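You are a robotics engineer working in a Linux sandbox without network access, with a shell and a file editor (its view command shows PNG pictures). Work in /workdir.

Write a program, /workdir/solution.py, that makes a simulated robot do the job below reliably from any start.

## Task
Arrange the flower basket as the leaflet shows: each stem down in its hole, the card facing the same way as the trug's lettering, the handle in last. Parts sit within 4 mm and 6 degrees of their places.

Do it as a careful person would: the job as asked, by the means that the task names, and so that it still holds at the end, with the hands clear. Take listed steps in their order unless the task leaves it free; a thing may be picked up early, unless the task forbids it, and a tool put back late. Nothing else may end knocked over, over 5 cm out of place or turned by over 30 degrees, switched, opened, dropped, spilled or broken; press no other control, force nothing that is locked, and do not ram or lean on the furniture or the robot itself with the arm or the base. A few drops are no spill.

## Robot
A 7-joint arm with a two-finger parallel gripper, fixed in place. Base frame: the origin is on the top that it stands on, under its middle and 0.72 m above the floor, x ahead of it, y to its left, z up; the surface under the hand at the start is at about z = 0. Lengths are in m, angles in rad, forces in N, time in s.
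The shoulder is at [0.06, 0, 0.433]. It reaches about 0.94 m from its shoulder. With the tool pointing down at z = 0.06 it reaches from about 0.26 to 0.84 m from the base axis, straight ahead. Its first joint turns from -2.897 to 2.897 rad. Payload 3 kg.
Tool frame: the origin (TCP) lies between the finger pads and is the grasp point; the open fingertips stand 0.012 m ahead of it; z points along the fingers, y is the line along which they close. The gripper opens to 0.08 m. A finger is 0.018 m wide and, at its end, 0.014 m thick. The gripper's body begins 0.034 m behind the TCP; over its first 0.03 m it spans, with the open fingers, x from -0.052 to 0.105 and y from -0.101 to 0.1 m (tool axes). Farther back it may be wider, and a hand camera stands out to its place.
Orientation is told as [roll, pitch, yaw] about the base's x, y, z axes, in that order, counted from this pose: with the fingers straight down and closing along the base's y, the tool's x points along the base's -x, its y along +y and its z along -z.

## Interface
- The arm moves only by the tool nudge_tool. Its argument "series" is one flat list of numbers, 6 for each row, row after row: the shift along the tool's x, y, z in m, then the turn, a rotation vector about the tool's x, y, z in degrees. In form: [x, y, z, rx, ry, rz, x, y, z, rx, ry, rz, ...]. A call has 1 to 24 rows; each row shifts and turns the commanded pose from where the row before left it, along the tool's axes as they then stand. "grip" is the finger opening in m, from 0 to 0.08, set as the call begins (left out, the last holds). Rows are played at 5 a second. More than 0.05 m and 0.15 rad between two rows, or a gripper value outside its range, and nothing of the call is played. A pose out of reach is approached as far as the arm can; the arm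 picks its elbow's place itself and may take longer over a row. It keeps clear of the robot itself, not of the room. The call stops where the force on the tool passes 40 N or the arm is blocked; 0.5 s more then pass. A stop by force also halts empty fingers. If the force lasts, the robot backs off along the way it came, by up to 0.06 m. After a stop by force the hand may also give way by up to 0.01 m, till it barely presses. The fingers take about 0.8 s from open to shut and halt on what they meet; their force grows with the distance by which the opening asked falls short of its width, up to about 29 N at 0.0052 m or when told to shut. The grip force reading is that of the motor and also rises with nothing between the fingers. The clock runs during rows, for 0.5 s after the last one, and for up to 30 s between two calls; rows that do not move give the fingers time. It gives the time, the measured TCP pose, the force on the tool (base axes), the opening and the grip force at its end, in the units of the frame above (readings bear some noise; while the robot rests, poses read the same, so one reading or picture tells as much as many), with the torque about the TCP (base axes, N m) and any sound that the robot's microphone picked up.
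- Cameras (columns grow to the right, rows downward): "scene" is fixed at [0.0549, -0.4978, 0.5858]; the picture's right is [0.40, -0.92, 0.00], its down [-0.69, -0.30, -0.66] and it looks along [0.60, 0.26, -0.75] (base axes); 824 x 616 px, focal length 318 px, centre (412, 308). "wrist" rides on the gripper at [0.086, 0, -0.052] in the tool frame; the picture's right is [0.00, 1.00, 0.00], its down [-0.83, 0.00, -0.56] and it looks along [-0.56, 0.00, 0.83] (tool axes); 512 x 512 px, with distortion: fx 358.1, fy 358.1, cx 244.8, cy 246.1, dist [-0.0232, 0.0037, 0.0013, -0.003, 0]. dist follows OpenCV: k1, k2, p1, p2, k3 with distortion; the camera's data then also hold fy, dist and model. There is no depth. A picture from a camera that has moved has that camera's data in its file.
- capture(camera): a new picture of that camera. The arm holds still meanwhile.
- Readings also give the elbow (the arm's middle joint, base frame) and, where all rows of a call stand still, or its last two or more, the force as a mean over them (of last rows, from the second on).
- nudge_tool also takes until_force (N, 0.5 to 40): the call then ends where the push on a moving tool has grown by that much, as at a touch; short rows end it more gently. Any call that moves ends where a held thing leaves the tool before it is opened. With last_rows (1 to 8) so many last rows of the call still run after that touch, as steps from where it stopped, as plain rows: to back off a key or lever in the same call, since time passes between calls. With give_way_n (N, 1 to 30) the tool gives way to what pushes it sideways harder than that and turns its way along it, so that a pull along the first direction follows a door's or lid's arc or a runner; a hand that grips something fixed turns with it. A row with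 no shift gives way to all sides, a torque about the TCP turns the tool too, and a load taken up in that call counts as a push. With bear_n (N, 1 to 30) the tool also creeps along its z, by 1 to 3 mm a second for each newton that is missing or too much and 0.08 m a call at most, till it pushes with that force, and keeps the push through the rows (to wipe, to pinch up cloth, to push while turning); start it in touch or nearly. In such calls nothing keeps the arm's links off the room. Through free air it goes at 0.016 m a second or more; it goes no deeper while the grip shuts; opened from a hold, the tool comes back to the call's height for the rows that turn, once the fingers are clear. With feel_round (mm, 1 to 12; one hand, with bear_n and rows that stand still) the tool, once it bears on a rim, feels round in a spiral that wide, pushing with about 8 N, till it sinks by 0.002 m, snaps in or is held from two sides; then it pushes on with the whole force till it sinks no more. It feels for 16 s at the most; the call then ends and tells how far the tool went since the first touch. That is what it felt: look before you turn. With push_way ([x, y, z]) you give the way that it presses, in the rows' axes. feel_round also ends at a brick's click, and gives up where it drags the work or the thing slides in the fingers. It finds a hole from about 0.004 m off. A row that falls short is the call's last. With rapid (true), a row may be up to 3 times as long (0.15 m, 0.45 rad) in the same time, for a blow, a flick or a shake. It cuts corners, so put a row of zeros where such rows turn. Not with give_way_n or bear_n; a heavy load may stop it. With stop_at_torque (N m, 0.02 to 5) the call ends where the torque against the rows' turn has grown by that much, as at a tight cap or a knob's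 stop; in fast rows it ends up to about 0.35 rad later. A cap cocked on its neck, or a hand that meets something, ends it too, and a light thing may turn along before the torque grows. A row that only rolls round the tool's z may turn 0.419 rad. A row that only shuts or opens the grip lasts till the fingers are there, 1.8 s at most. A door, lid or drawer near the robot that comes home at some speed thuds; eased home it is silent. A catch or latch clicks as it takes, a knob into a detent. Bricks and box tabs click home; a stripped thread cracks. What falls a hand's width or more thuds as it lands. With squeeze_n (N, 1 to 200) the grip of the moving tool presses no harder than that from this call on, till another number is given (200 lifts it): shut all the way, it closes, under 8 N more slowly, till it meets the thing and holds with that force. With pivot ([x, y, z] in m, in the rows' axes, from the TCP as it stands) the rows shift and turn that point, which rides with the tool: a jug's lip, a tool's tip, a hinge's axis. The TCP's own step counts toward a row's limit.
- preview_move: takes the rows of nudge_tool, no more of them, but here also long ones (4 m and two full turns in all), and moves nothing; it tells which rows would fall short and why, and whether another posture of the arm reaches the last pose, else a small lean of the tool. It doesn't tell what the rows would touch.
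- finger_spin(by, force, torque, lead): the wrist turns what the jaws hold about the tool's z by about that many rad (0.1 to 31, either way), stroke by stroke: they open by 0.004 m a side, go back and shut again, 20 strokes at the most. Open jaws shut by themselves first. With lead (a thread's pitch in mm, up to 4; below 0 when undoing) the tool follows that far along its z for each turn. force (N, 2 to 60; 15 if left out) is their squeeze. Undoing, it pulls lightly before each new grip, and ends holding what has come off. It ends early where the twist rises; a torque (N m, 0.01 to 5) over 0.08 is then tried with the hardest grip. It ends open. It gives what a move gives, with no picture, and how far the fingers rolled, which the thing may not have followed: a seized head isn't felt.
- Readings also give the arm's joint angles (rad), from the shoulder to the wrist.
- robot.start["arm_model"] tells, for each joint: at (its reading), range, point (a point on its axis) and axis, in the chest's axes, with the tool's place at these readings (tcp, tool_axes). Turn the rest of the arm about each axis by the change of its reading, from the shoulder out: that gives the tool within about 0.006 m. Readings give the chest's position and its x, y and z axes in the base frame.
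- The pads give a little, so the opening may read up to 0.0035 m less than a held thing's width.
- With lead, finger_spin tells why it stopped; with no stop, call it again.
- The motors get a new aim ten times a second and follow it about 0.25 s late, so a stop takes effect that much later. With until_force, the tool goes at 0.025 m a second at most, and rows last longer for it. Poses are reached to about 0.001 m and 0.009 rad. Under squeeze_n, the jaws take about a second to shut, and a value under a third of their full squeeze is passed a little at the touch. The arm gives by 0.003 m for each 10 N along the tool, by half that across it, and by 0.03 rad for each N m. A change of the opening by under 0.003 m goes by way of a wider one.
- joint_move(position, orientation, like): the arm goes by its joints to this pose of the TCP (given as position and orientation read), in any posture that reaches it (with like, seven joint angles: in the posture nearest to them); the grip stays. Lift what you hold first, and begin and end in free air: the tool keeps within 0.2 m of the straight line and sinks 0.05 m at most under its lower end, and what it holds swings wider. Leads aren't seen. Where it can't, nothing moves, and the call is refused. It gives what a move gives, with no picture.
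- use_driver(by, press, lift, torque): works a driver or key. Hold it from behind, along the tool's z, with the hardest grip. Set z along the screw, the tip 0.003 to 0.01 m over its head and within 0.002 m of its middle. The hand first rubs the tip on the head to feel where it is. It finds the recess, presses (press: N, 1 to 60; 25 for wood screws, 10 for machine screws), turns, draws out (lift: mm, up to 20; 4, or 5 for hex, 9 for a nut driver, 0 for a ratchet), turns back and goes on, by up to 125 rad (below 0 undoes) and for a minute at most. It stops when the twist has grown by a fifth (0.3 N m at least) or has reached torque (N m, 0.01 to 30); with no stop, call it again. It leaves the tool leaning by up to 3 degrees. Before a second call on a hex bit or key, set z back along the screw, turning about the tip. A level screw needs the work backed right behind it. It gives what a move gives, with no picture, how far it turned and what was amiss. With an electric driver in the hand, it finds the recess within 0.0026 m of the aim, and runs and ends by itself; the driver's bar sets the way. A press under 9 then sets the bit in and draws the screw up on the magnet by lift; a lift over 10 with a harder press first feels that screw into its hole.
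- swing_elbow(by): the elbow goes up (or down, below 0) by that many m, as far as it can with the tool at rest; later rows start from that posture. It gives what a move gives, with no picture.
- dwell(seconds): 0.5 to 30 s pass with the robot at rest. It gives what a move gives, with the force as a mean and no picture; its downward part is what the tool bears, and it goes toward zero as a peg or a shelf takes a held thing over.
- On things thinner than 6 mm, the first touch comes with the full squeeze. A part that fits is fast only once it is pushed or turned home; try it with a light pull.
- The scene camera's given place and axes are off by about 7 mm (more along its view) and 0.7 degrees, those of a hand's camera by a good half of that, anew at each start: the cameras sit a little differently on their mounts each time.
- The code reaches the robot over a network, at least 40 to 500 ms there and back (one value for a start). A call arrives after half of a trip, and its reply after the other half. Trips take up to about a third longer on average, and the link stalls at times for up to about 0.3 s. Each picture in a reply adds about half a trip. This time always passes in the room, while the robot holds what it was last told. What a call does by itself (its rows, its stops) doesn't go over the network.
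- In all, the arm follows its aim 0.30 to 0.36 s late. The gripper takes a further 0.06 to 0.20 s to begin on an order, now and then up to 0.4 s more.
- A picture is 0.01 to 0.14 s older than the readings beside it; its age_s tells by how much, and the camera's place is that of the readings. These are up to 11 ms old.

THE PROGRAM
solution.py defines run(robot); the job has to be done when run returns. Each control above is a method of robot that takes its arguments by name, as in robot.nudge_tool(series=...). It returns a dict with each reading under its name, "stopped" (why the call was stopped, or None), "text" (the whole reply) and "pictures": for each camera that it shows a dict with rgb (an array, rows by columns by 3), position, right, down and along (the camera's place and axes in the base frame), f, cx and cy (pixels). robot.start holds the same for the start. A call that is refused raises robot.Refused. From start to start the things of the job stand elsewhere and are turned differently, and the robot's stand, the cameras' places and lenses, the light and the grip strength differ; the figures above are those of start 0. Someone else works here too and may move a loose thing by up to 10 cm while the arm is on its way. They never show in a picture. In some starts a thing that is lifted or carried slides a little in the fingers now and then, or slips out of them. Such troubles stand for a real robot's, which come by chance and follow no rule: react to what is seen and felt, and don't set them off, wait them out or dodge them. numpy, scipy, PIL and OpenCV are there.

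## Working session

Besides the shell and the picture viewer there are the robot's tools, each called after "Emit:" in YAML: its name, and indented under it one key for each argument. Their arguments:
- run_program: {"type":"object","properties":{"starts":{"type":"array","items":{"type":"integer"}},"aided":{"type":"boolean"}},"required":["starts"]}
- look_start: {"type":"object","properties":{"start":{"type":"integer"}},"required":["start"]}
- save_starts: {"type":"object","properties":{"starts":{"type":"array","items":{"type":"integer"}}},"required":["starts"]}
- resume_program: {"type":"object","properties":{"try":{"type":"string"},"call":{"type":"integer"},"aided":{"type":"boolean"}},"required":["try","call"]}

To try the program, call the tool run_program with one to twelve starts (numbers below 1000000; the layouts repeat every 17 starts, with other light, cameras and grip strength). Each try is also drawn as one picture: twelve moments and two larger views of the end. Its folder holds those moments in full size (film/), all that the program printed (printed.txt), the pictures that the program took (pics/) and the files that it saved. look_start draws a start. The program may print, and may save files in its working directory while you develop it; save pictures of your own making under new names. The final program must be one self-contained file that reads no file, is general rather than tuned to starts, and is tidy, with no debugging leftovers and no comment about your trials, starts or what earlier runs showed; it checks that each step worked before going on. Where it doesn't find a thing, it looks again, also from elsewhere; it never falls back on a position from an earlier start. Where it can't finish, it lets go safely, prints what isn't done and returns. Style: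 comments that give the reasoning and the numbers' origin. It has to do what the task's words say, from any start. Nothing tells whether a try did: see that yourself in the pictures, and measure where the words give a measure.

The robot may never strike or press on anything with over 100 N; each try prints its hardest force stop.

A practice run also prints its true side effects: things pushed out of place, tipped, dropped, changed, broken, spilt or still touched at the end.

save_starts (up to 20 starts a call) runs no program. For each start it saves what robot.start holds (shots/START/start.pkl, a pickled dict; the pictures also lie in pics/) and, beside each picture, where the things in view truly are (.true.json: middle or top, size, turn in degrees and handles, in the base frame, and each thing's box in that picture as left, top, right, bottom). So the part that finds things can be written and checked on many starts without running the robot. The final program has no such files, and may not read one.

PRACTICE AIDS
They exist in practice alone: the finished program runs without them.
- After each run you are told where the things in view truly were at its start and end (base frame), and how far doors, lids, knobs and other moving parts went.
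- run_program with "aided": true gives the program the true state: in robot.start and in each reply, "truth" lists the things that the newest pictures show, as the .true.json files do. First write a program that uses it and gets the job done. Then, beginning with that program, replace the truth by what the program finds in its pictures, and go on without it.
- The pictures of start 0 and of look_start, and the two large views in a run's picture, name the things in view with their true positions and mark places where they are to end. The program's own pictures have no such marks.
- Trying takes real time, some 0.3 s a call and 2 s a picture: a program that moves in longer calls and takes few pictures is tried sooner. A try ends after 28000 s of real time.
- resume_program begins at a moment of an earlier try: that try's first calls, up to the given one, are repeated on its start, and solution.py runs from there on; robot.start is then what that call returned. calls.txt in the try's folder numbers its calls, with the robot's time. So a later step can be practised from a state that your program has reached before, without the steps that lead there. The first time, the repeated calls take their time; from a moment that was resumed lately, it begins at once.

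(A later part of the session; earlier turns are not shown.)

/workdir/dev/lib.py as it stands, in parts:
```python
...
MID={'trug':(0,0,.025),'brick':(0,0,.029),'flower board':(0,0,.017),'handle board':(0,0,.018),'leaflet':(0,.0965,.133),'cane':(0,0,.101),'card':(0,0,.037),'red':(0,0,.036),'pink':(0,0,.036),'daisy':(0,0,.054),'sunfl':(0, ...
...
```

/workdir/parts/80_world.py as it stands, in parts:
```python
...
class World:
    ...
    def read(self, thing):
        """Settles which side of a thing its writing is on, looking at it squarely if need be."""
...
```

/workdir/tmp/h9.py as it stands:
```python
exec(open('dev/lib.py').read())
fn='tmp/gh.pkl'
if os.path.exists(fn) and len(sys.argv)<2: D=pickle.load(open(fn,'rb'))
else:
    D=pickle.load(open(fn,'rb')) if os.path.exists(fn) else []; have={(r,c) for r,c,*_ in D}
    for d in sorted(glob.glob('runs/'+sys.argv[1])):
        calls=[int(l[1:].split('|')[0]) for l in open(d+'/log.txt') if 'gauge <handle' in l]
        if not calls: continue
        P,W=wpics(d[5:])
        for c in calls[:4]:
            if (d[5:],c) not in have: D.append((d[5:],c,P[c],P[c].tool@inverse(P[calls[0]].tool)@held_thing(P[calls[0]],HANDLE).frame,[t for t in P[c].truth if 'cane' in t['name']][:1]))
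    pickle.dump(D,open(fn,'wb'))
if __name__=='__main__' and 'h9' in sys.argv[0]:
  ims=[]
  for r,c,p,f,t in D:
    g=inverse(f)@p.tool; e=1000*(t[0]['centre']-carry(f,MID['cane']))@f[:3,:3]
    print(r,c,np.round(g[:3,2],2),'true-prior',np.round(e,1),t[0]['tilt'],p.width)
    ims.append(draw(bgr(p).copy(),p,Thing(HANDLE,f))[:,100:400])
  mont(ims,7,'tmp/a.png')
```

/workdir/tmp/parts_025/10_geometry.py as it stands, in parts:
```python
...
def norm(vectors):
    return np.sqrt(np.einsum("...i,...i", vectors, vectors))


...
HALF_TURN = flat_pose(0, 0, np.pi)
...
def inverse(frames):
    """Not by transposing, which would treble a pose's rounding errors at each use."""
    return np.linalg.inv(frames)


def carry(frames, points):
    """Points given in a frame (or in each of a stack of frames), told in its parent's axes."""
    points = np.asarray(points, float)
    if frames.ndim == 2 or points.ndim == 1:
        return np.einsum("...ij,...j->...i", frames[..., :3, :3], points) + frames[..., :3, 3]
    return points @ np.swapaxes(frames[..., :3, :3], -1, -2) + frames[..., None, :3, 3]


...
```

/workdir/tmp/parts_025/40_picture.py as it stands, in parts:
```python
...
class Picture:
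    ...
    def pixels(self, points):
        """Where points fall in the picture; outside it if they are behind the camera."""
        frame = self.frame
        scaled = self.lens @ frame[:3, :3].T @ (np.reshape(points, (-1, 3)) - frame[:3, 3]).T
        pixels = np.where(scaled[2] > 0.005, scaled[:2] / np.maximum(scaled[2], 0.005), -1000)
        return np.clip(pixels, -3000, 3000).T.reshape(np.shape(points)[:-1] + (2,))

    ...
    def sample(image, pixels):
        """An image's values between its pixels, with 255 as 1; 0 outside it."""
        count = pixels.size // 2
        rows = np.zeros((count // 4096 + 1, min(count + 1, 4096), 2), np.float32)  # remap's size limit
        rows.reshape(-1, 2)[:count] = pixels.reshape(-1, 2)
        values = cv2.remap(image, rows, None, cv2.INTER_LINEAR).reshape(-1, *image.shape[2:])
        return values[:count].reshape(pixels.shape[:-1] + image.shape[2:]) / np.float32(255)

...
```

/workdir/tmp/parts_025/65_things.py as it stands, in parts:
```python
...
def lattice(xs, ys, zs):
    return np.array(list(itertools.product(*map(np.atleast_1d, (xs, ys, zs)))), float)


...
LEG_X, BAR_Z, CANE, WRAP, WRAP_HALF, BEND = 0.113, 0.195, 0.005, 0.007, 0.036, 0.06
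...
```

View /workdir/tmp/a.png

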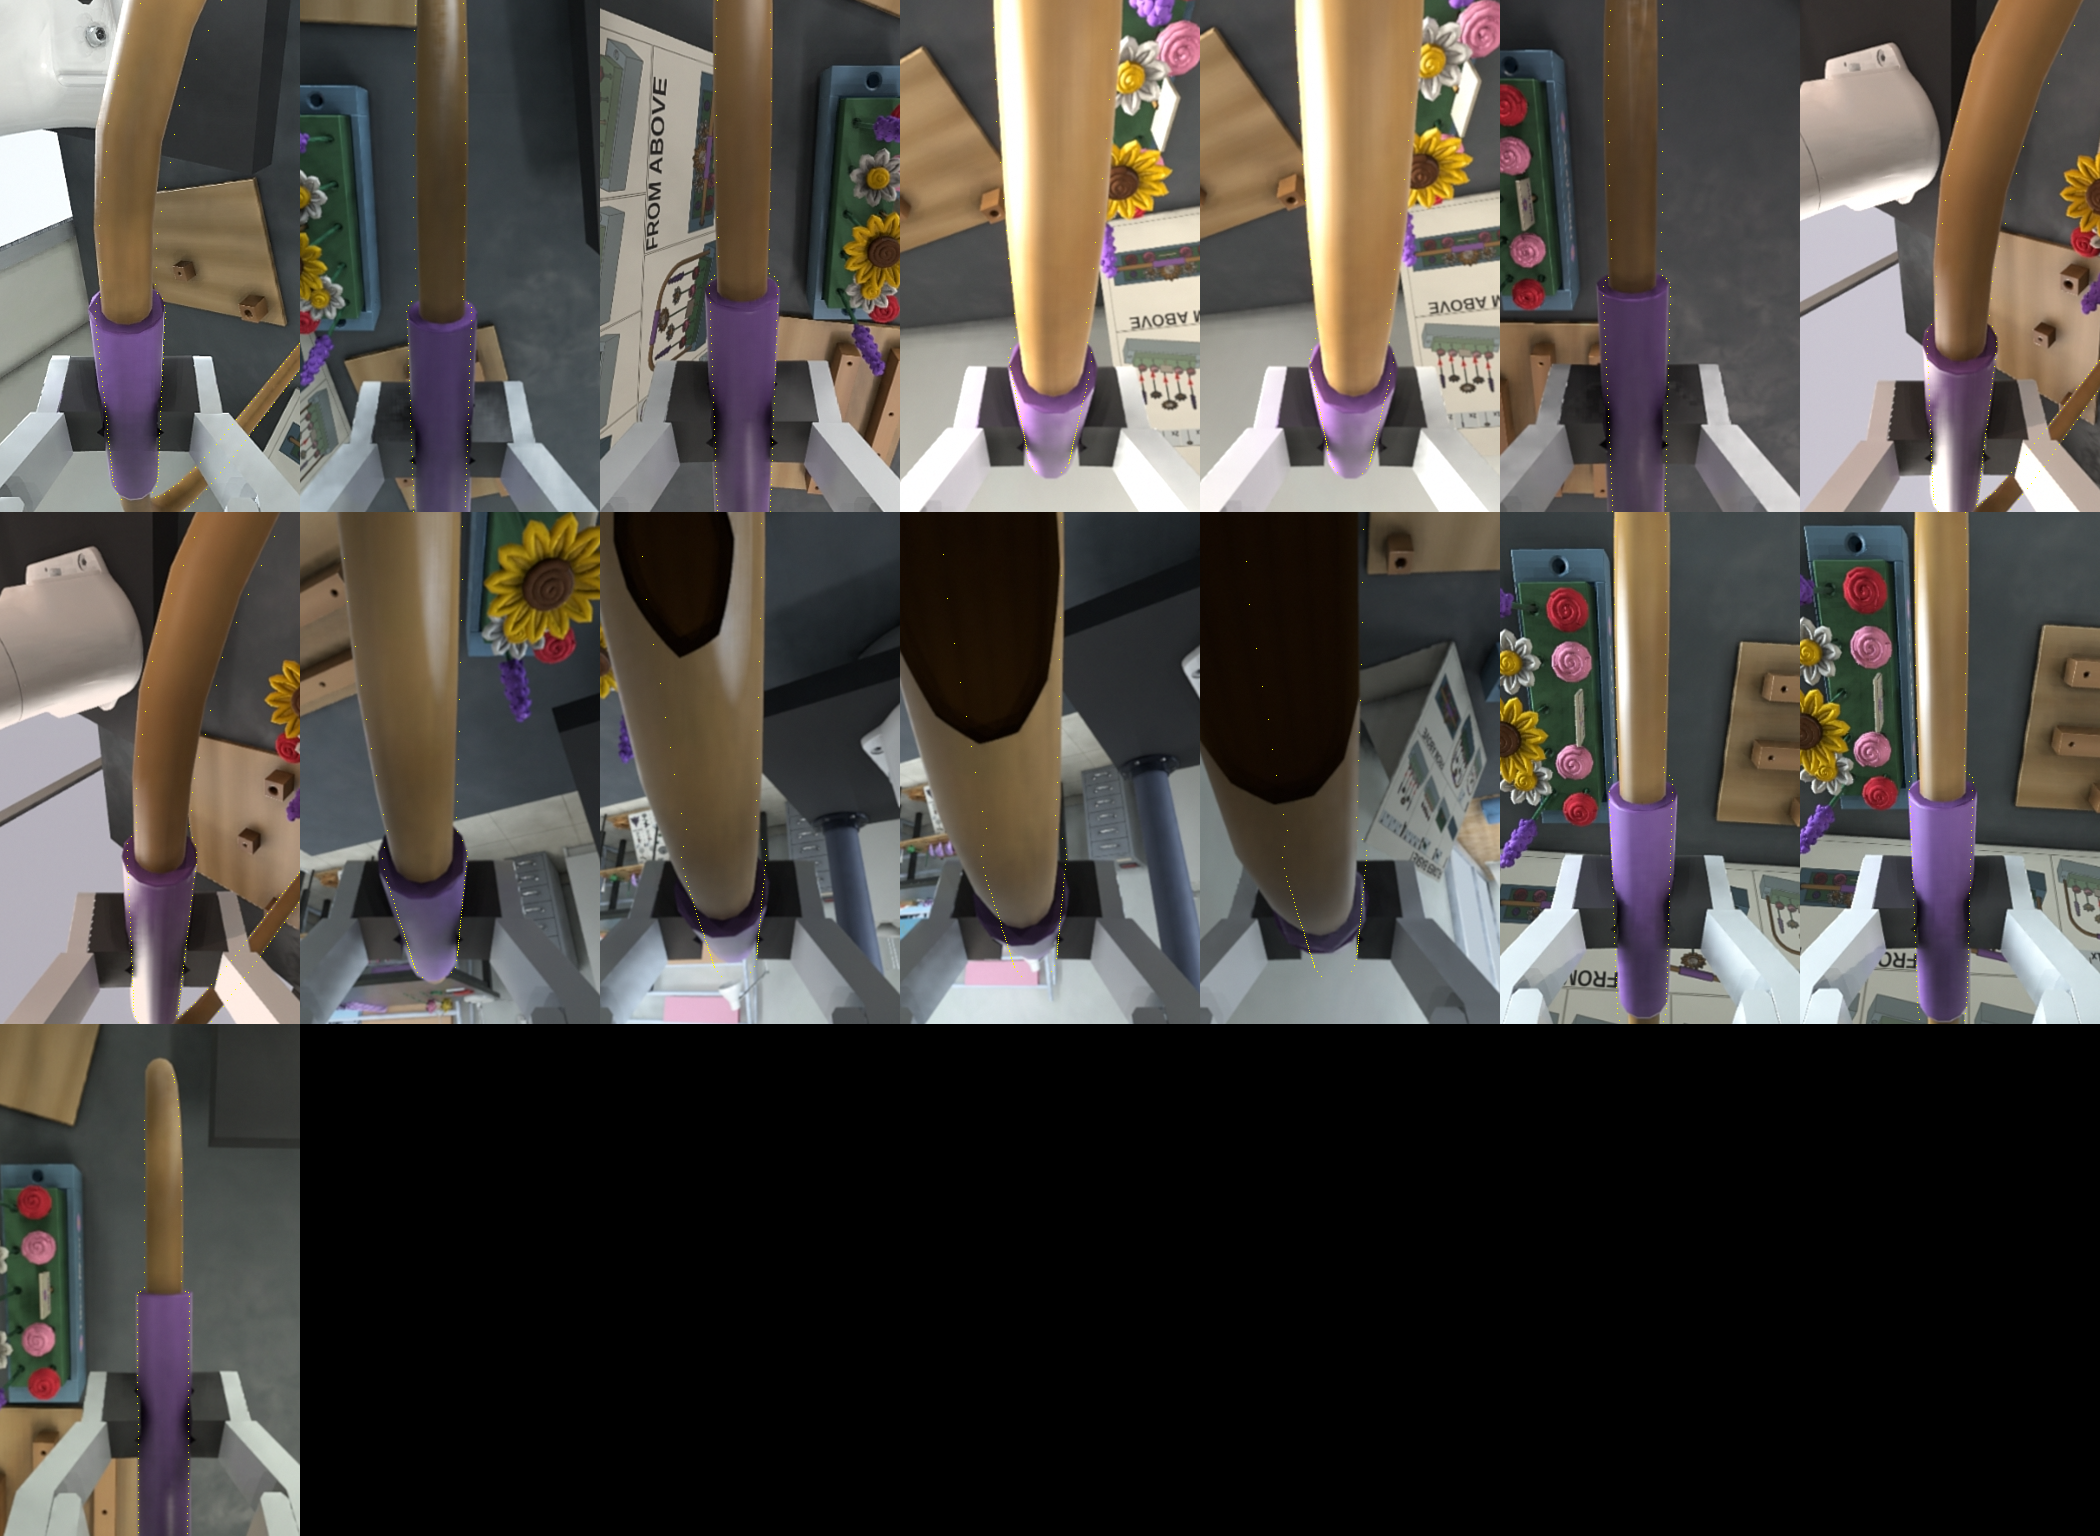

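```bash
cd /workdir; for k in 76 82; do echo == $k; sed 's/  */ /g' runs/025_start$k/log.txt | awk '/PLAN handle/{f=1} f' | grep "handle\|MISHAP\|stopped\|went" | grep -v "FINAL\|stays <handle board" | cut -c1-210 | head -$((k==82?20:10)); done
```

```text
== 76
[528|1082|113] PLAN handle in the trug 0.267 <handle [ 0.47 -0.095 0.109] z[-0. 0. 1.] err[-0.5 0.3 0.1] dtilt0 dyaw-0.2> -15/w14/z195/o40
[531|1090|113] went [0, 'S', 1] True [-0.339 -0.044 0.019 2.618 0.436 0.642 1.105]
[532|1090|113] stays <handle [ 0.47 -0.095 0.109] z[-0. 0. 1.] err[-0.5 0.3 0.1] dtilt0 dyaw-0.2> <handle [ 0.471 -0.095 0.109] z[ 0. -0. 1.] err[-0.1 -0.3 0.1] dtilt0 dyaw-0.1> 1 0.641 1 0.00149
[534|1096|113] reached <handle [ 0.471 -0.095 0.109] z[ 0. -0. 1.] err[-0.1 -0.3 0.1] dtilt0 dyaw-0.1> [ 0.4 0.3 -0.5] [ 0. -0.4 0.2]
[540|1113|115] went [2, 'S', 1] True [ 0.67 0.016 -0.047 2.316 -0.278 0.958 -0.887]
[541|1113|115] gauge <handle [0.47 0.255 0.234] z[-0. 0. 1.] err[-0.5 5.3 0. ] dtilt-4 dyaw-0.3> <handle [0.471 0.252 0.236] z[-0. 0.04 1. ] err[-0.1 1.6 1.6] dtilt-2 dyaw-0.4> [ 0.6 -0.4 -1.4] [-0.3 2.2 0.1] 0
[542|1115|115] went [1] True [ 0.73 -0.115 0.038 2.656 -0.264 0.749 -0.717]
[547|1122|115] above <handle [0.355 0.256 0.156] z[-0. -0. 1.] err[0.1 2.1 2.9] dtilt-1 dyaw-0.3>
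[549|1128|115] stopped nudge_tool stopped in row 13: the force on the tool changed by as much as was asked; the commanded po [0.0, -0.8, 1.2]
[549|1128|115] felt <handle [0.357 0.256 0.125] z[-0. -0. 1.] err[ 0.6 -0.7 2.3] dtilt0 dyaw-0.3> [-0.4 1.6] depth 25.7 of 0.028 [ 0. -0.8 1.2] False True
== 82
[429|855|86] PLAN handle in the trug 0.751 <handle [ 0.292 -0.352 0.109] z[0. 0. 1.] err[0.1 1.1 0. ] dtilt0 dyaw-0.1> -15/w14/z195/o40
[431|861|86] went [0, 'S', 0] True [-0.77 -0.028 -0.311 2.595 0.4 0.67 1.018]
[432|861|86] stays <handle [ 0.292 -0.352 0.109] z[0. 0. 1.] err[0.1 1.1 0. ] dtilt0 dyaw-0.1> <handle [ 0.291 -0.353 0.109] z[-0. -0. 1.] err[-0.6 0.5 0.1] dtilt0 dyaw0.3> 1 0.579 1 0.00216
[434|867|86] reached <handle [ 0.291 -0.353 0.109] z[-0. -0. 1.] err[-0.6 0.5 0.1] dtilt0 dyaw0.3> [0.1 0.2 0.1] [ 1.1 -0.2 0.5]
[440|878|86] went [1, 'S', 1] True [-0.218 -0.288 0.246 2.7 0.305 0.937 0.546]
[441|878|86] gauge <handle [0.412 0.032 0.212] z[-0. 0. 1.] err[ 6.3 -5.4 1.6] dtilt-6 dyaw0.4> <handle [0.409 0.036 0.213] z[ 0.05 -0.04 1. ] err[ 2.6 -1.2 3.3] dtilt-2 dyaw0.5> [-0. 0.5 -1.6] [-0.1 3.7 -0.1] 
[442|880|86] went [1] True [-0.272 -0.365 0.185 2.904 0.26 0.775 0.433]
[444|882|87] stopped nudge_tool stopped in row 5: the force on the tool changed by as much as was asked; the commanded pos [-0.1, 0.1, 0.4]
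[444|882|87] felt <handle [ 0.363 -0.02 0.158] z[-0. 0.01 1. ] err[ 2. -1.9 3.1] dtilt-2 dyaw-0.4> [-2.1 0.4] depth -7.13 of 0.028 [-0.1 0.1 0.4] False True
[450|889|87] above <handle [ 0.359 -0.017 0.161] z[0. 0. 1.] err[ 2.5 -1.1 3. ] dtilt-2 dyaw0.5>
[451|891|87] stopped nudge_tool stopped in row 7: the force on the tool changed by as much as was asked; the commanded pos [0.8, 0.1, 2.1]
[451|891|87] felt <handle [ 0.36 -0.017 0.158] z[-0. 0. 1.] err[ 3. -1.4 3.3] dtilt-2 dyaw0.7> [1.9 0.5] depth -7.33 of 0.028 [0.8 0.1 2.1] False True
[457|898|87] above <handle [ 0.357 -0.014 0.162] z[ 0. -0. 1.] err[1.3 0.5 2.9] dtilt-2 dyaw-0.3>
[458|900|87] stopped nudge_tool stopped in row 8: the force on the tool changed by as much as was asked; the commanded pos [0.3, -0.6, 1.1]
[458|900|87] felt <handle [ 0.357 -0.014 0.157] z[ 0. -0. 1.] err[1.7 0.5 2.6] dtilt-1 dyaw-0.4> [7.2 0.4] depth -5.62 of 0.028 [ 0.3 -0.6 1.1] False True
[464|907|87] above <handle [ 0.367 -0.024 0.16 ] z[-0. -0. 1.] err[0.8 0.1 3.2] dtilt-1 dyaw-0.3>
[465|910|87] stopped nudge_tool stopped in row 8: the force on the tool changed by as much as was asked; the commanded pos [0.1, 0.2, 1.6]
[465|910|87] felt <handle [ 0.367 -0.025 0.155] z[-0. 0. 1.] err[1.3 0.1 3.4] dtilt-1 dyaw-0.4> [-8.7 1. ] depth -4.43 of 0.028 [0.1 0.2 1.6] False True
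[471|916|87] above <handle [ 0.367 -0.023 0.159] z[-0. -0. 1.] err[1.7 1. 2.9] dtilt-1 dyaw-0.3>
[472|918|87] stopped nudge_tool stopped in row 7: the force on the tool changed by as much as was asked; the commanded pos [-0.3, 0.1, 0.6]
```

```bash
cd /workdir; export OMP_NUM_THREADS=1; cat > tmp/h10.py <<'E'
exec(open('tmp/h9.py').read())
# half widths along the arch at the prior pose, for unturned cases
def arch(s):
    a=LEG_X-BEND
    return np.array((s,0,BAR_Z)) if s<a else np.array((a+BEND*np.sin((s-a)/BEND),0,BAR_Z-BEND+BEND*np.cos((s-a)/BEND)))
S=np.arange(-0.03,0.125,0.006); print('    ',' '.join('%4.0f'%(1000*s) for s in S))
for r,c,p,f,t in D:
    g=inverse(f)@p.tool; e=1000*(t[0]['centre']-carry(f,MID['cane']))@f[:3,:3]
    if norm(e)>1.2 or abs(g[1,2])>0.1: continue
    if carry(inverse(f),p.eye)[0]<0: f=f@HALF_TURN
    out=[]; mid=[]
    for s in S:
        ys=np.arange(-0.009,0.009,0.00005); r0=WRAP if s<WRAP_HALF else CANE
        px=p.pixels(carry(f,arch(s)+ys[:,None]*(0,1,0)))
        if not((px>1)&(px<510)).all(): out.append('    '); continue
        v=np.sqrt(sum(p.sample(p.rgb,px+(0,d)) for d in(-1,0,1))); ch=(ndimage.gaussian_filter1d(v,2,axis=0,order=1)**2).sum(1)
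        ed=[ys[(ch*(abs(ys-sg*r0)<0.0012)).argmax()] for sg in(-1,1)]; out.append('%4.2f'%(500*(ed[1]-ed[0]))); mid.append(500*(ed[0]+ed[1]))
    xs=np.arange(0.025,0.05,0.0001); v=p.sample(p.rgb,p.pixels(carry(f,lattice(xs,0,BAR_Z+WRAP)))); b=ndimage.gaussian_filter1d(np.log(v+.02),2,axis=0,order=1)
    print(r[9:],'%2.0f'%np.degrees(np.arcsin(g[0,2])),' '.join(out),'mid %.2f'%np.median(mid),'end %.1f'%(1000*xs[(b**2).sum(1).argmax()]))
E
python3 tmp/h10.py
```

```text
      -30  -24  -18  -12   -6   -0    6   12   18   24   30   36   42   48   54   60   66   72   78   84   90   96  102  108  114  120
75 -15      7.25 7.17 7.00 6.92 6.92 7.20 7.27 7.47 7.35 7.40 7.02 4.65 4.65 4.70 4.62 4.67 4.85 4.85 4.90 4.90 5.05 5.15                mid -0.63 end 36.7
78 15 7.92 7.75 7.12 7.75 7.85 7.90 7.90 7.42 7.87 6.72 6.70 5.92 5.17 5.40 5.30 5.47 5.40 5.17 5.07 5.20                               mid -0.31 end 37.4
78 15 7.90 7.90 7.20 7.87 7.90 7.95 7.97 7.97 7.82 7.95 6.75 6.00 5.15 5.15 5.27 5.15 5.45 5.17 5.15 5.17                               mid -0.23 end 37.6
79 -15 7.32 7.45 7.42 6.07 7.07 6.82 7.15 7.42 7.15 7.40 7.32 7.30 4.67 4.67 4.67 4.65 4.70 5.02 5.00 5.00 5.00                          mid 0.87 end 36.0
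81 15 7.15 7.20 7.27 7.45 7.00 7.35 7.52 7.65 7.67 7.42 7.67 7.20 5.60 4.82 5.00 4.97 5.00 5.00 5.05                                    mid 0.40 end 41.4
84 -30 7.12 7.10 7.15 7.25 7.30 7.10 6.90 7.62 7.35 7.37 7.65 7.37 4.87 4.85 4.82 4.85 5.02 5.00 5.07 4.77 4.77 5.07 5.12 5.25 5.32 5.42 mid -0.45 end 36.5
```

```bash
cd /workdir; wc -l parts/*; cat dev/mk.sh; cat dev/ed.py; ls runs | tail -5
```

```text
    14 parts/00_head.py
   116 parts/10_geometry.py
   159 parts/20_clearance.py
   430 parts/30_arm.py
   116 parts/40_picture.py
    44 parts/50_table.py
    53 parts/60_look.py
   222 parts/65_things.py
   131 parts/70_fit.py
   172 parts/72_search.py
    47 parts/75_room.py
   390 parts/80_world.py
    99 parts/82_basket.py
   306 parts/85_plan.py
    95 parts/88_gauge.py
   243 parts/90_hand.py
   215 parts/95_job.py
    13 parts/99_run.py
  2865 total
#!/bin/bash
# usage: mk.sh [extra files]  -> solution.py from parts + extras
cd /workdir; cat parts/*.py "$@" > solution.py; python3 -c "import ast;ast.parse(open('solution.py').read())" && wc -l solution.py
def sub(f,a,b,n=1):
    f=f if '/' in f else '/workdir/parts/'+f
    s=open(f).read(); assert a in s,(f,a); open(f,'w').write(s.replace(a,b) if n==0 else s.replace(a,b,n))
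def between(f,a,b,new):
    f=f if '/' in f else '/workdir/parts/'+f
    s=open(f).read(); i=s.index(a); j=len(s) if b is None else s.index(b,i); open(f,'w').write(s[:i]+new+s[j:])
025_start80
025_start81
025_start82
025_start83
025_start84
```

```bash
cd /workdir; cat parts/85_plan.py
```

```text
# ---------------------------------------------------------------------------------------------
# Holds: the ways in which the fingers can take each kind of thing.
# ---------------------------------------------------------------------------------------------

# In the thing's frame: the tool, and the point that is gripped. Then the width between the shut
# fingers, the opening to come with, and a cost for how much less sure this hold is than the
# best. A rough hold serves only to move a thing aside. Last, the squeeze to take it with.
Hold = namedtuple("Hold", "tool point width opening cost rough squeeze", defaults=(FULL,))


def backed(tools, by):
    return tools @ pose((0, 0, -by))


def hold_at(point, width, opening, cost, lean=0, roll=0, turn=0, depth=0.0, rough=False):
    """A hold on a point that lies depth ahead of the TCP. From above and closing along y, the
    tool is turned about z, rolled about x and then leans about its own y (degrees); a positive
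    lean lowers the camera. The pads end 12 mm ahead of the TCP, so depth costs more and more."""
    turn, roll, lean = np.radians((turn, roll, lean))
    rotation = spin(turn * UP) @ spin((roll, 0, 0)) @ spin((0, -lean, 0)) @ TOOL_DOWN
    return Hold(backed(pose(point, rotation), depth), np.array(point, float), width, opening,
                cost + 8000 * depth ** 2, rough)


def flower_holds(kind, stems, tips):
    """Across the head; across the stem at some heights, and roughly at some near the tip; and,
    where the hand only fits along the stem, on the head's rim with the last 12 mm of the fingers."""
    low, high, radius = kind.drum
    head, holds = (0, 0, (low + high) / 2), []
    for lean, side in itertools.product((0, 20, 35, 45, 55, 65, 75, 90, 105, 120, 135), (1, -1)):
        holds += [hold_at(head, 2 * radius, 2 * radius + spare, 0.004 * lean + 35 * (0.016 - spare),
                          side * lean, depth=depth, rough=lean > 90)
                  for depth in (0, 0.004, 0.008, 0.011)[:3 + (kind is LAVENDER)] for spare in (0.016, 0.008)]
        holds += [hold_at((0, 0, z), 2 * STEM, opening, 0.2 + 0.004 * lean + 35 * (0.02 - opening),
                          side * lean, depth=depth, rough=lean > 105 or z in tips)
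                  for z in (stems + tips) * (lean > 50) for depth in (0.003, 0.008) for opening in (0.02, 0.012)]
    # On a rose's small rim the fingers meet the calyx too, and a hard squeeze would pop it out.
    low, cost, squeeze = (low - 0.008, 2.6, 2 * GENTLE) if kind in ROSES else (low, 1.6, FULL)
    return holds + [hold_at((0, 0, (low + high) / 2), high - low, high - low + spare,
                            cost - 8000 * radius ** 2 + 35 * (0.016 - spare),
                            roll=roll, depth=radius, rough=True)._replace(squeeze=squeeze)
                    for roll in (90, -90) for spare in (0.016, 0.008) if kind is not LAVENDER]


def brick_holds():
    """Across its top edge, as the trug's sides come up to 20 mm under that; roughly, farther down."""
    return [hold_at((x, 0, z), 0.054, opening, 12 * abs(x) + 0.01 * abs(lean) + 30 * (OPEN - opening),
                    lean, depth=depth, rough=z < 0.05)
            for x in (0, -0.025, 0.025, -0.05, 0.05, -0.07, 0.07) for z, depth in ((0.054, 0), (0.054, 0.007), (0.046, 0))
            for lean in (0, -12, 12, -24, 24, -36, 36, -50, 50) for opening in (OPEN, 0.066)]


def card_holds():
    """By its edges or by its faces."""
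    return [hold_at((0, -0.0013, 0.066), width, width + 0.018, cost + 0.004 * abs(lean), side * lean,
                    turn=turn + half, depth=depth)
            for width, turn, cost in ((0.04, 90, 0), (0.0026, 0, 0.3)) for half in (0, 180)
            for lean in (0, 9, 16, 25, 35, 45, 60, 75) for side in (1, -1) for depth in (0, 0.006, 0.011)]


def handle_holds():
    """On its wrap, which has eight flats: between two of them it would turn in the fingers."""
    return [hold_at((0, 0, BAR_Z), 2 * WRAP, 0.04, 0.004 * abs(roll) + 0.01 * abs(lean), lean, roll, depth=depth)
            for roll in (0, -45, 45, -90, 90) for lean in (0, -15, 15, -30, 30, -45, 45) for depth in (0, 0.004, 0.008)]


def self_clear(kind, holds):
    """The holds in which only the pads touch the thing."""
    itself = Obstacles([kind.shape])
    return [hold for hold in holds if itself.hand_gap(hold.tool[None], hand_boxes(hold.opening), 0.001) > -0.001]


HOLDS = {kind: self_clear(kind, holds) for kind, holds in {
    **{rose: flower_holds(rose, (0.034,), (0.014,)) for rose in ROSES},
    DAISY: flower_holds(DAISY, (0.05, 0.072), (0.03,)),
    SUNFLOWER: flower_holds(SUNFLOWER, (0.07, 0.1), (0.04,)), LAVENDER: flower_holds(LAVENDER, (0.07,), ()),
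    BRICK: brick_holds(), CARD: card_holds(), HANDLE: handle_holds()}.items()}
# A card that lies flat is too thin to aim at: the fingers stop over its edges and feel for the table.
OVER_FLAT_CARD = [hold_at((0, -0.0013, 0.063), 0.04, 0.054, 0.03 * (90 - lean) - 6000 * depth ** 2, side * lean,
                          turn=turn, depth=depth)
                  for turn in (90, 270) for lean in (90, 75) for side in (1, -1) for depth in (0.014, 0.017)]


def lies_flat(thing):
    return thing.kind is CARD and abs(thing.frame[2, 1]) > 0.95


def unseen_tip(hold):
    """A cost for holds in which the camera cannot check the tip that is to find a hole: it sees
    from 0 to 69 degrees off the tool's z, and the head hides what lies behind it."""
    eye = carry(hold.tool, (0.086, 0, -0.052))
    x, _, z = -eye @ hold.tool[:3, :3]
    return 0.7 * (not 0.03 < np.arctan2(-x, z) < 1.15 or norm(eye[:2]) < 0.25 * eye[2])


# ---------------------------------------------------------------------------------------------
# Planning: choosing a hold with which a thing can be both picked up and set where it is to go.
# ---------------------------------------------------------------------------------------------

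# The tool's poses before, at and after a pick or a setting down, and the posture at the first.
Move = namedtuple("Move", "cost joints stops")
BACK_OFF, HOVER, RELEASE = 0.06, 0.052, 0.009
ROOMY = 0.005  # a gap that costs nothing


def twins(kind, frame):
    """The frames that stand for the same pose of a thing. A flower's begin with y level."""
    if kind in FLOWERS:
        level, third = across(frame[:3, 2])
        return pose(frame[:3, 3], np.column_stack([-third, level, frame[:3, 2]]) @ yaws(15))
    return frame @ pose(rotation=yaws(360 if kind is CARD else 180))


def narrowest(ways, openings, obstacles, least=0.0):
    """The hand's narrowest gap along each of some ways, up to ROOMY. Once it is under least, the
    rest of a way is left out."""
    gaps, openings = np.full(len(ways[0]), ROOMY), np.broadcast_to(openings, len(ways[0]))
    for opening, way in itertools.product(np.unique(openings), ways):
        left = (gaps > least) & (openings == opening)
        if left.any():
            gaps[left] = np.minimum(gaps[left], obstacles.hand_gap(way[left], hand_boxes(opening), ROOMY))
    return gaps


def tightness(gaps):
    return np.where(gaps > 0, 100 * (ROOMY - gaps), np.inf)


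def workable(tools, least=0.0):
    """A quick first test: the shut hand is over the table, the fingers point no more than 20
    degrees upward, and the wrist, 0.21 m behind them, is within the arm's 0.8 m."""
    middles, halves, room = hand_boxes(0.01)
    lowest = tools[:, 2, :3] @ middles.T - np.abs(tools[:, 2, :3]) @ halves.T - room
    return (tools[:, 2, 3] + lowest.min(1) > least) & (tools[:, 2, 2] < 0.35) \
        & (norm(carry(tools, (0, 0, -0.21)) - (0.06, 0, 0.433)) < 0.795)


def moves(arm, tools, costs, stops_of, obstacles, most):
    """Yields the index and the Move of poses that the arm can work at, the cheaper ones first.
    For an index, stops_of gives the stops with the arm as it is on coming and on going, or None."""
    order = cheapest(costs)[:most]
    for first in range(0, len(order), 40):
        batch = order[first:first + 40]
        joints, strain = arm.reachable(tools[batch], obstacles, effort=0.02)
        for best in cheapest(costs[batch] + strain)[:20]:
            stops, coming, going = stops_of(batch[best])
            if stops is None:
                continue
            before = arm.follows(joints[best], stops[1::-1], obstacles)
            after = None if before is None else arm.follows(before, stops, obstacles)
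            if after is not None and any(coming.exits(before, stops[0], obstacles)) \
                    and any(going.exits(after, stops[2], obstacles)):
                yield batch[best], Move(costs[batch[best]] + strain[best], before, stops)


def turned(point, axis, angles):
    """The motions that turn things about a line."""
    return pose(point, spin(np.multiply.outer(angles, axis))) @ pose(-point)


def grips(thing, rough):
    """Pairs of a hold and the tool's pose for it on a thing where it is, with or without the rough
    ones. Fingers may also come askew, by up to 45 degrees and with a wider opening, at the card's
    faces or, roughly, at a flower that lies. They swing a thin thing into line as they shut. By
    its edges they may tip the card over the 4 degrees of play in its hole, for 2 cm more reach,
    and the brick by 15 degrees, which takes the hand's body past the handle wherever the brick is."""
    frames, found, is_flower = twins(thing.kind, thing.frame), [], thing.kind in FLOWERS
    for hold in OVER_FLAT_CARD if lies_flat(thing) else HOLDS[thing.kind]:
        if hold.rough and not rough:
            continue
        point, thin = carry(thing.frame, hold.point), hold.width < 0.015
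        askew = rough and not thing.upright and hold.opening - hold.width < 0.01 if is_flower \
            else thing.kind is CARD and thin
        for angle in (0, 0.38, -0.38, 0.76, -0.76)[:5 if askew else 1]:
            wider = (0.022 if hold.width < 0.025 else 0.008) * np.tan(abs(angle))
            own = hold._replace(opening=round(hold.opening + wider, 3), cost=hold.cost + 1.5 * abs(angle))
            tools = turned(point, UP, angle) @ frames @ hold.tool
            for frame, tool in zip(*(each[workable(tools, -0.004)] for each in (frames, tools))):
                found.append((own if thin or not angle else own._replace(tool=inverse(frame) @ tool, rough=True), tool))
        if thing.kind is CARD and thing.upright and not thin:
            tools = turned(thing.frame[:3, 3] + HOLE_DEPTH / 2 * UP, thing.frame[:3, 1], (-0.07, 0.07)) @ thing.frame @ hold.tool
            found += [(hold._replace(cost=hold.cost + 1, squeeze=GENTLE), tool) for tool in tools[workable(tools)]]
        if thing.kind is BRICK and hold.rough:
            tools = shifted(turned(point, thing.frame[:3, 0], (-0.26, 0.26)), 0.005 * UP)[:, None] @ frames @ hold.tool
            found += [(hold._replace(cost=hold.cost + 1, squeeze=2 * GENTLE), tool) for tool in tools.reshape(-1, 4, 4)]
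    return found


def varied(thing, pairs, obstacles):
    """For a thing in a tight corner: holds that lie between the listed ones, by small random
    changes to those that come nearest to fitting."""
    chance, found = np.random.default_rng(0), []
    tools, openings = np.array([tool for _, tool in pairs]), [hold.opening for hold, _ in pairs]
    gaps = narrowest([tools], openings, obstacles, -1)
    for index in np.argsort([0.003 * hold.cost for hold, _ in pairs] - gaps)[:60]:
        hold, tool = pairs[index]
        is_flower, point = thing.kind in FLOWERS, carry(thing.frame, hold.point)
        for lean, roll, swing, side, depth in chance.uniform(-1, 1, (40, 5)):
            change = turned(carry(inverse(hold.tool), hold.point), (0, 1, 0), 0.13 * lean) \
                @ pose((0.005 * side, 0, 0.002 * depth))
            swung = turned(point, UP, 0.15 * swing * is_flower) \
                @ turned(point, thing.frame[:3, 2], 0.13 * roll * is_flower)
            found.append((hold._replace(tool=hold.tool @ change, cost=hold.cost + 0.2), swung @ tool @ change))
    return found


def off_centre(pairs):
    """For a thing that lies on the table: rough holds with the hand to one side and wider open. As
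    the fingers shut, one of them sweeps the thing to the middle; it must not pass over it."""
    found = []
    for (hold, tool), aside in itertools.product(pairs, (-0.02, -0.01, 0.01, 0.02)):
        if hold.opening + 2 * abs(aside) <= OPEN and abs(aside * tool[2, 1]) < 0.003:
            own = hold._replace(opening=round(hold.opening + 2 * abs(aside), 3), cost=hold.cost + 30 * abs(aside))
            found.append((own, shifted(tool, aside * tool[:3, 1] * (1, 1, 0))))
    return found


def approaches(thing, tools, openings, obstacles):
    """For each pose the direction that the open hand best comes from, and a cost. That is along
    the fingers if it can be; their gap is a slot, so it may also be aslant."""
    itself, costs, comes = Obstacles([thing.shape()]), np.full(len(tools), np.inf), np.zeros((len(tools), 3))
    own = np.flatnonzero(workable(tools))
    own = own[narrowest([tools[own]], openings[own], obstacles) > 0]
    for direction in -np.concatenate([cone(0), cone(0.5, count=8), cone(1.1, count=2)]):
        slant = 0.5 * np.arccos(-direction[2])
        left = own[costs[own] > slant + 0.3]
        come = tools[left, :3, :3] @ direction
        ways = [shifted(tools[left], by * come) for by in (BACK_OFF, 0.021, 0, 0.007, 0.04, 0.014, 0.029)]
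        cost = tightness(narrowest(ways, openings[left], obstacles)) + slant
        clear = np.flatnonzero(cost < costs[left])
        clear = clear[narrowest([way[clear] for way in ways], openings[left[clear]], itself, -0.001) > -0.001]
        costs[left[clear]], comes[left[clear]] = cost[clear], come[clear]
    return comes, costs


def picks(arm, thing, pairs, obstacles, extra=lambda hold: 0):
    """Yields holds with the Move that picks a thing up in them; extra gives each a further cost."""
    holds, tools = [hold for hold, _ in pairs], np.reshape([tool for _, tool in pairs], (-1, 4, 4))
    comes, costs = approaches(thing, tools, np.array([hold.opening for hold in holds]), obstacles)
    costs += 1.5 * np.abs(tools[:, 2, 1]) * (not thing.upright)  # best with both fingers equally low
    for index in np.flatnonzero(np.isfinite(costs)):
        costs[index] += holds[index].cost + extra(holds[index])
    touching = min(obstacles.load_gap(thing.frame[None], thing.balls(thing.frame))[0], 0)

    def stops_of(index):
        """What stands in a hole leaves straight up, by 5 mm more than the hole is deep; anything
        else may also leave as the hand came. It may not run into more than it touches now."""
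        tool, hold = tools[index], holds[index]
        load = Thing(thing.kind, inverse(hold.tool)).balls(np.eye(4))
        in_hole = thing.upright and thing.kind is not BRICK
        for leave in [0.033 * UP] if in_hole else [0.04 * UP, BACK_OFF * comes[index]]:
            way = shifted(tool, np.linspace(0, 1, 5)[:, None] * leave)
            if leave[2] > 0.01 and obstacles.hand_gap(way, hand_boxes(hold.width)).min() > 0 \
                    and obstacles.load_gap(way, load).min() > touching - 0.003:
                return ([shifted(tool, BACK_OFF * comes[index]), tool, way[-1]],
                        arm.holding(hold.opening, NO_BALLS), arm.holding(hold.width, load))
        return None, None, None

    for index, move in moves(arm, tools, costs, stops_of, obstacles, 480):
        yield holds[index], move


def setting(goals, grasp, width, obstacles):
    """The tool's poses that bring a thing held at grasp to each of some goals, and their costs."""
    tools = goals @ grasp
    costs, own = np.full(len(tools), np.inf), workable(tools)
    if width < 0.005:  # a head that drops on fingers that held its stem is dragged along by them
        own &= (goals[:, 2, 2] < 0.7) | (goals[:, 2, 3] < goals[:, 2, 3].min(initial=1) + 0.001)
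    ways = [backed(tools[own], by) for by in (0, 0.015, 0.04)] + [shifted(tools[own], up * UP) for up in (0.02, HOVER)]
    costs[own] = tightness(narrowest(ways, min(width + RELEASE, OPEN), obstacles))
    return tools, costs


def best_setting(arm, kind, goals, costs, grasp, width, obstacles):
    """The Move that sets a thing held at grasp at the best of some goals, or None."""
    tools, tight = setting(goals, grasp, width, obstacles)
    arms = arm.holding(width, Thing(kind, np.eye(4)).balls(grasp)), arm.holding(width + RELEASE, NO_BALLS)

    def stops_of(index):
        return [shifted(tools[index], HOVER * UP), tools[index], backed(tools[index], 0.04)], *arms

    return next((move for _, move in moves(arm, tools, costs + tight, stops_of, obstacles, 120)), None)


def best_transfer(arm, thing, pairs, goals, costs, obstacles, extra):
    """The cost, the hold and the pick that serve best to bring a thing to one of some goals, or
    None. Of the first three holds that work at both ends it takes the cheapest."""
    rough, settings, found = {}, {}, []

    def at_goal(hold):
        key = hold.tool.tobytes()
        if key not in rough:
            rough[key] = (costs + setting(goals, hold.tool, hold.width, obstacles)[1]).min()
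        return rough[key] + extra(hold)

    for hold, pick in itertools.islice(picks(arm, thing, pairs, obstacles, at_goal), 40):
        key = hold.tool.tobytes()
        if key not in settings:
            settings[key] = best_setting(arm, thing.kind, goals, costs, hold.tool, hold.width, obstacles)
            if settings[key]:
                found.append((pick.cost - rough[key] + settings[key].cost, hold, pick))
        if len(found) > 2 or found and pick.cost > found[0][0] + 0.3:
            break
    return min(found, key=lambda each: each[0], default=None)
```

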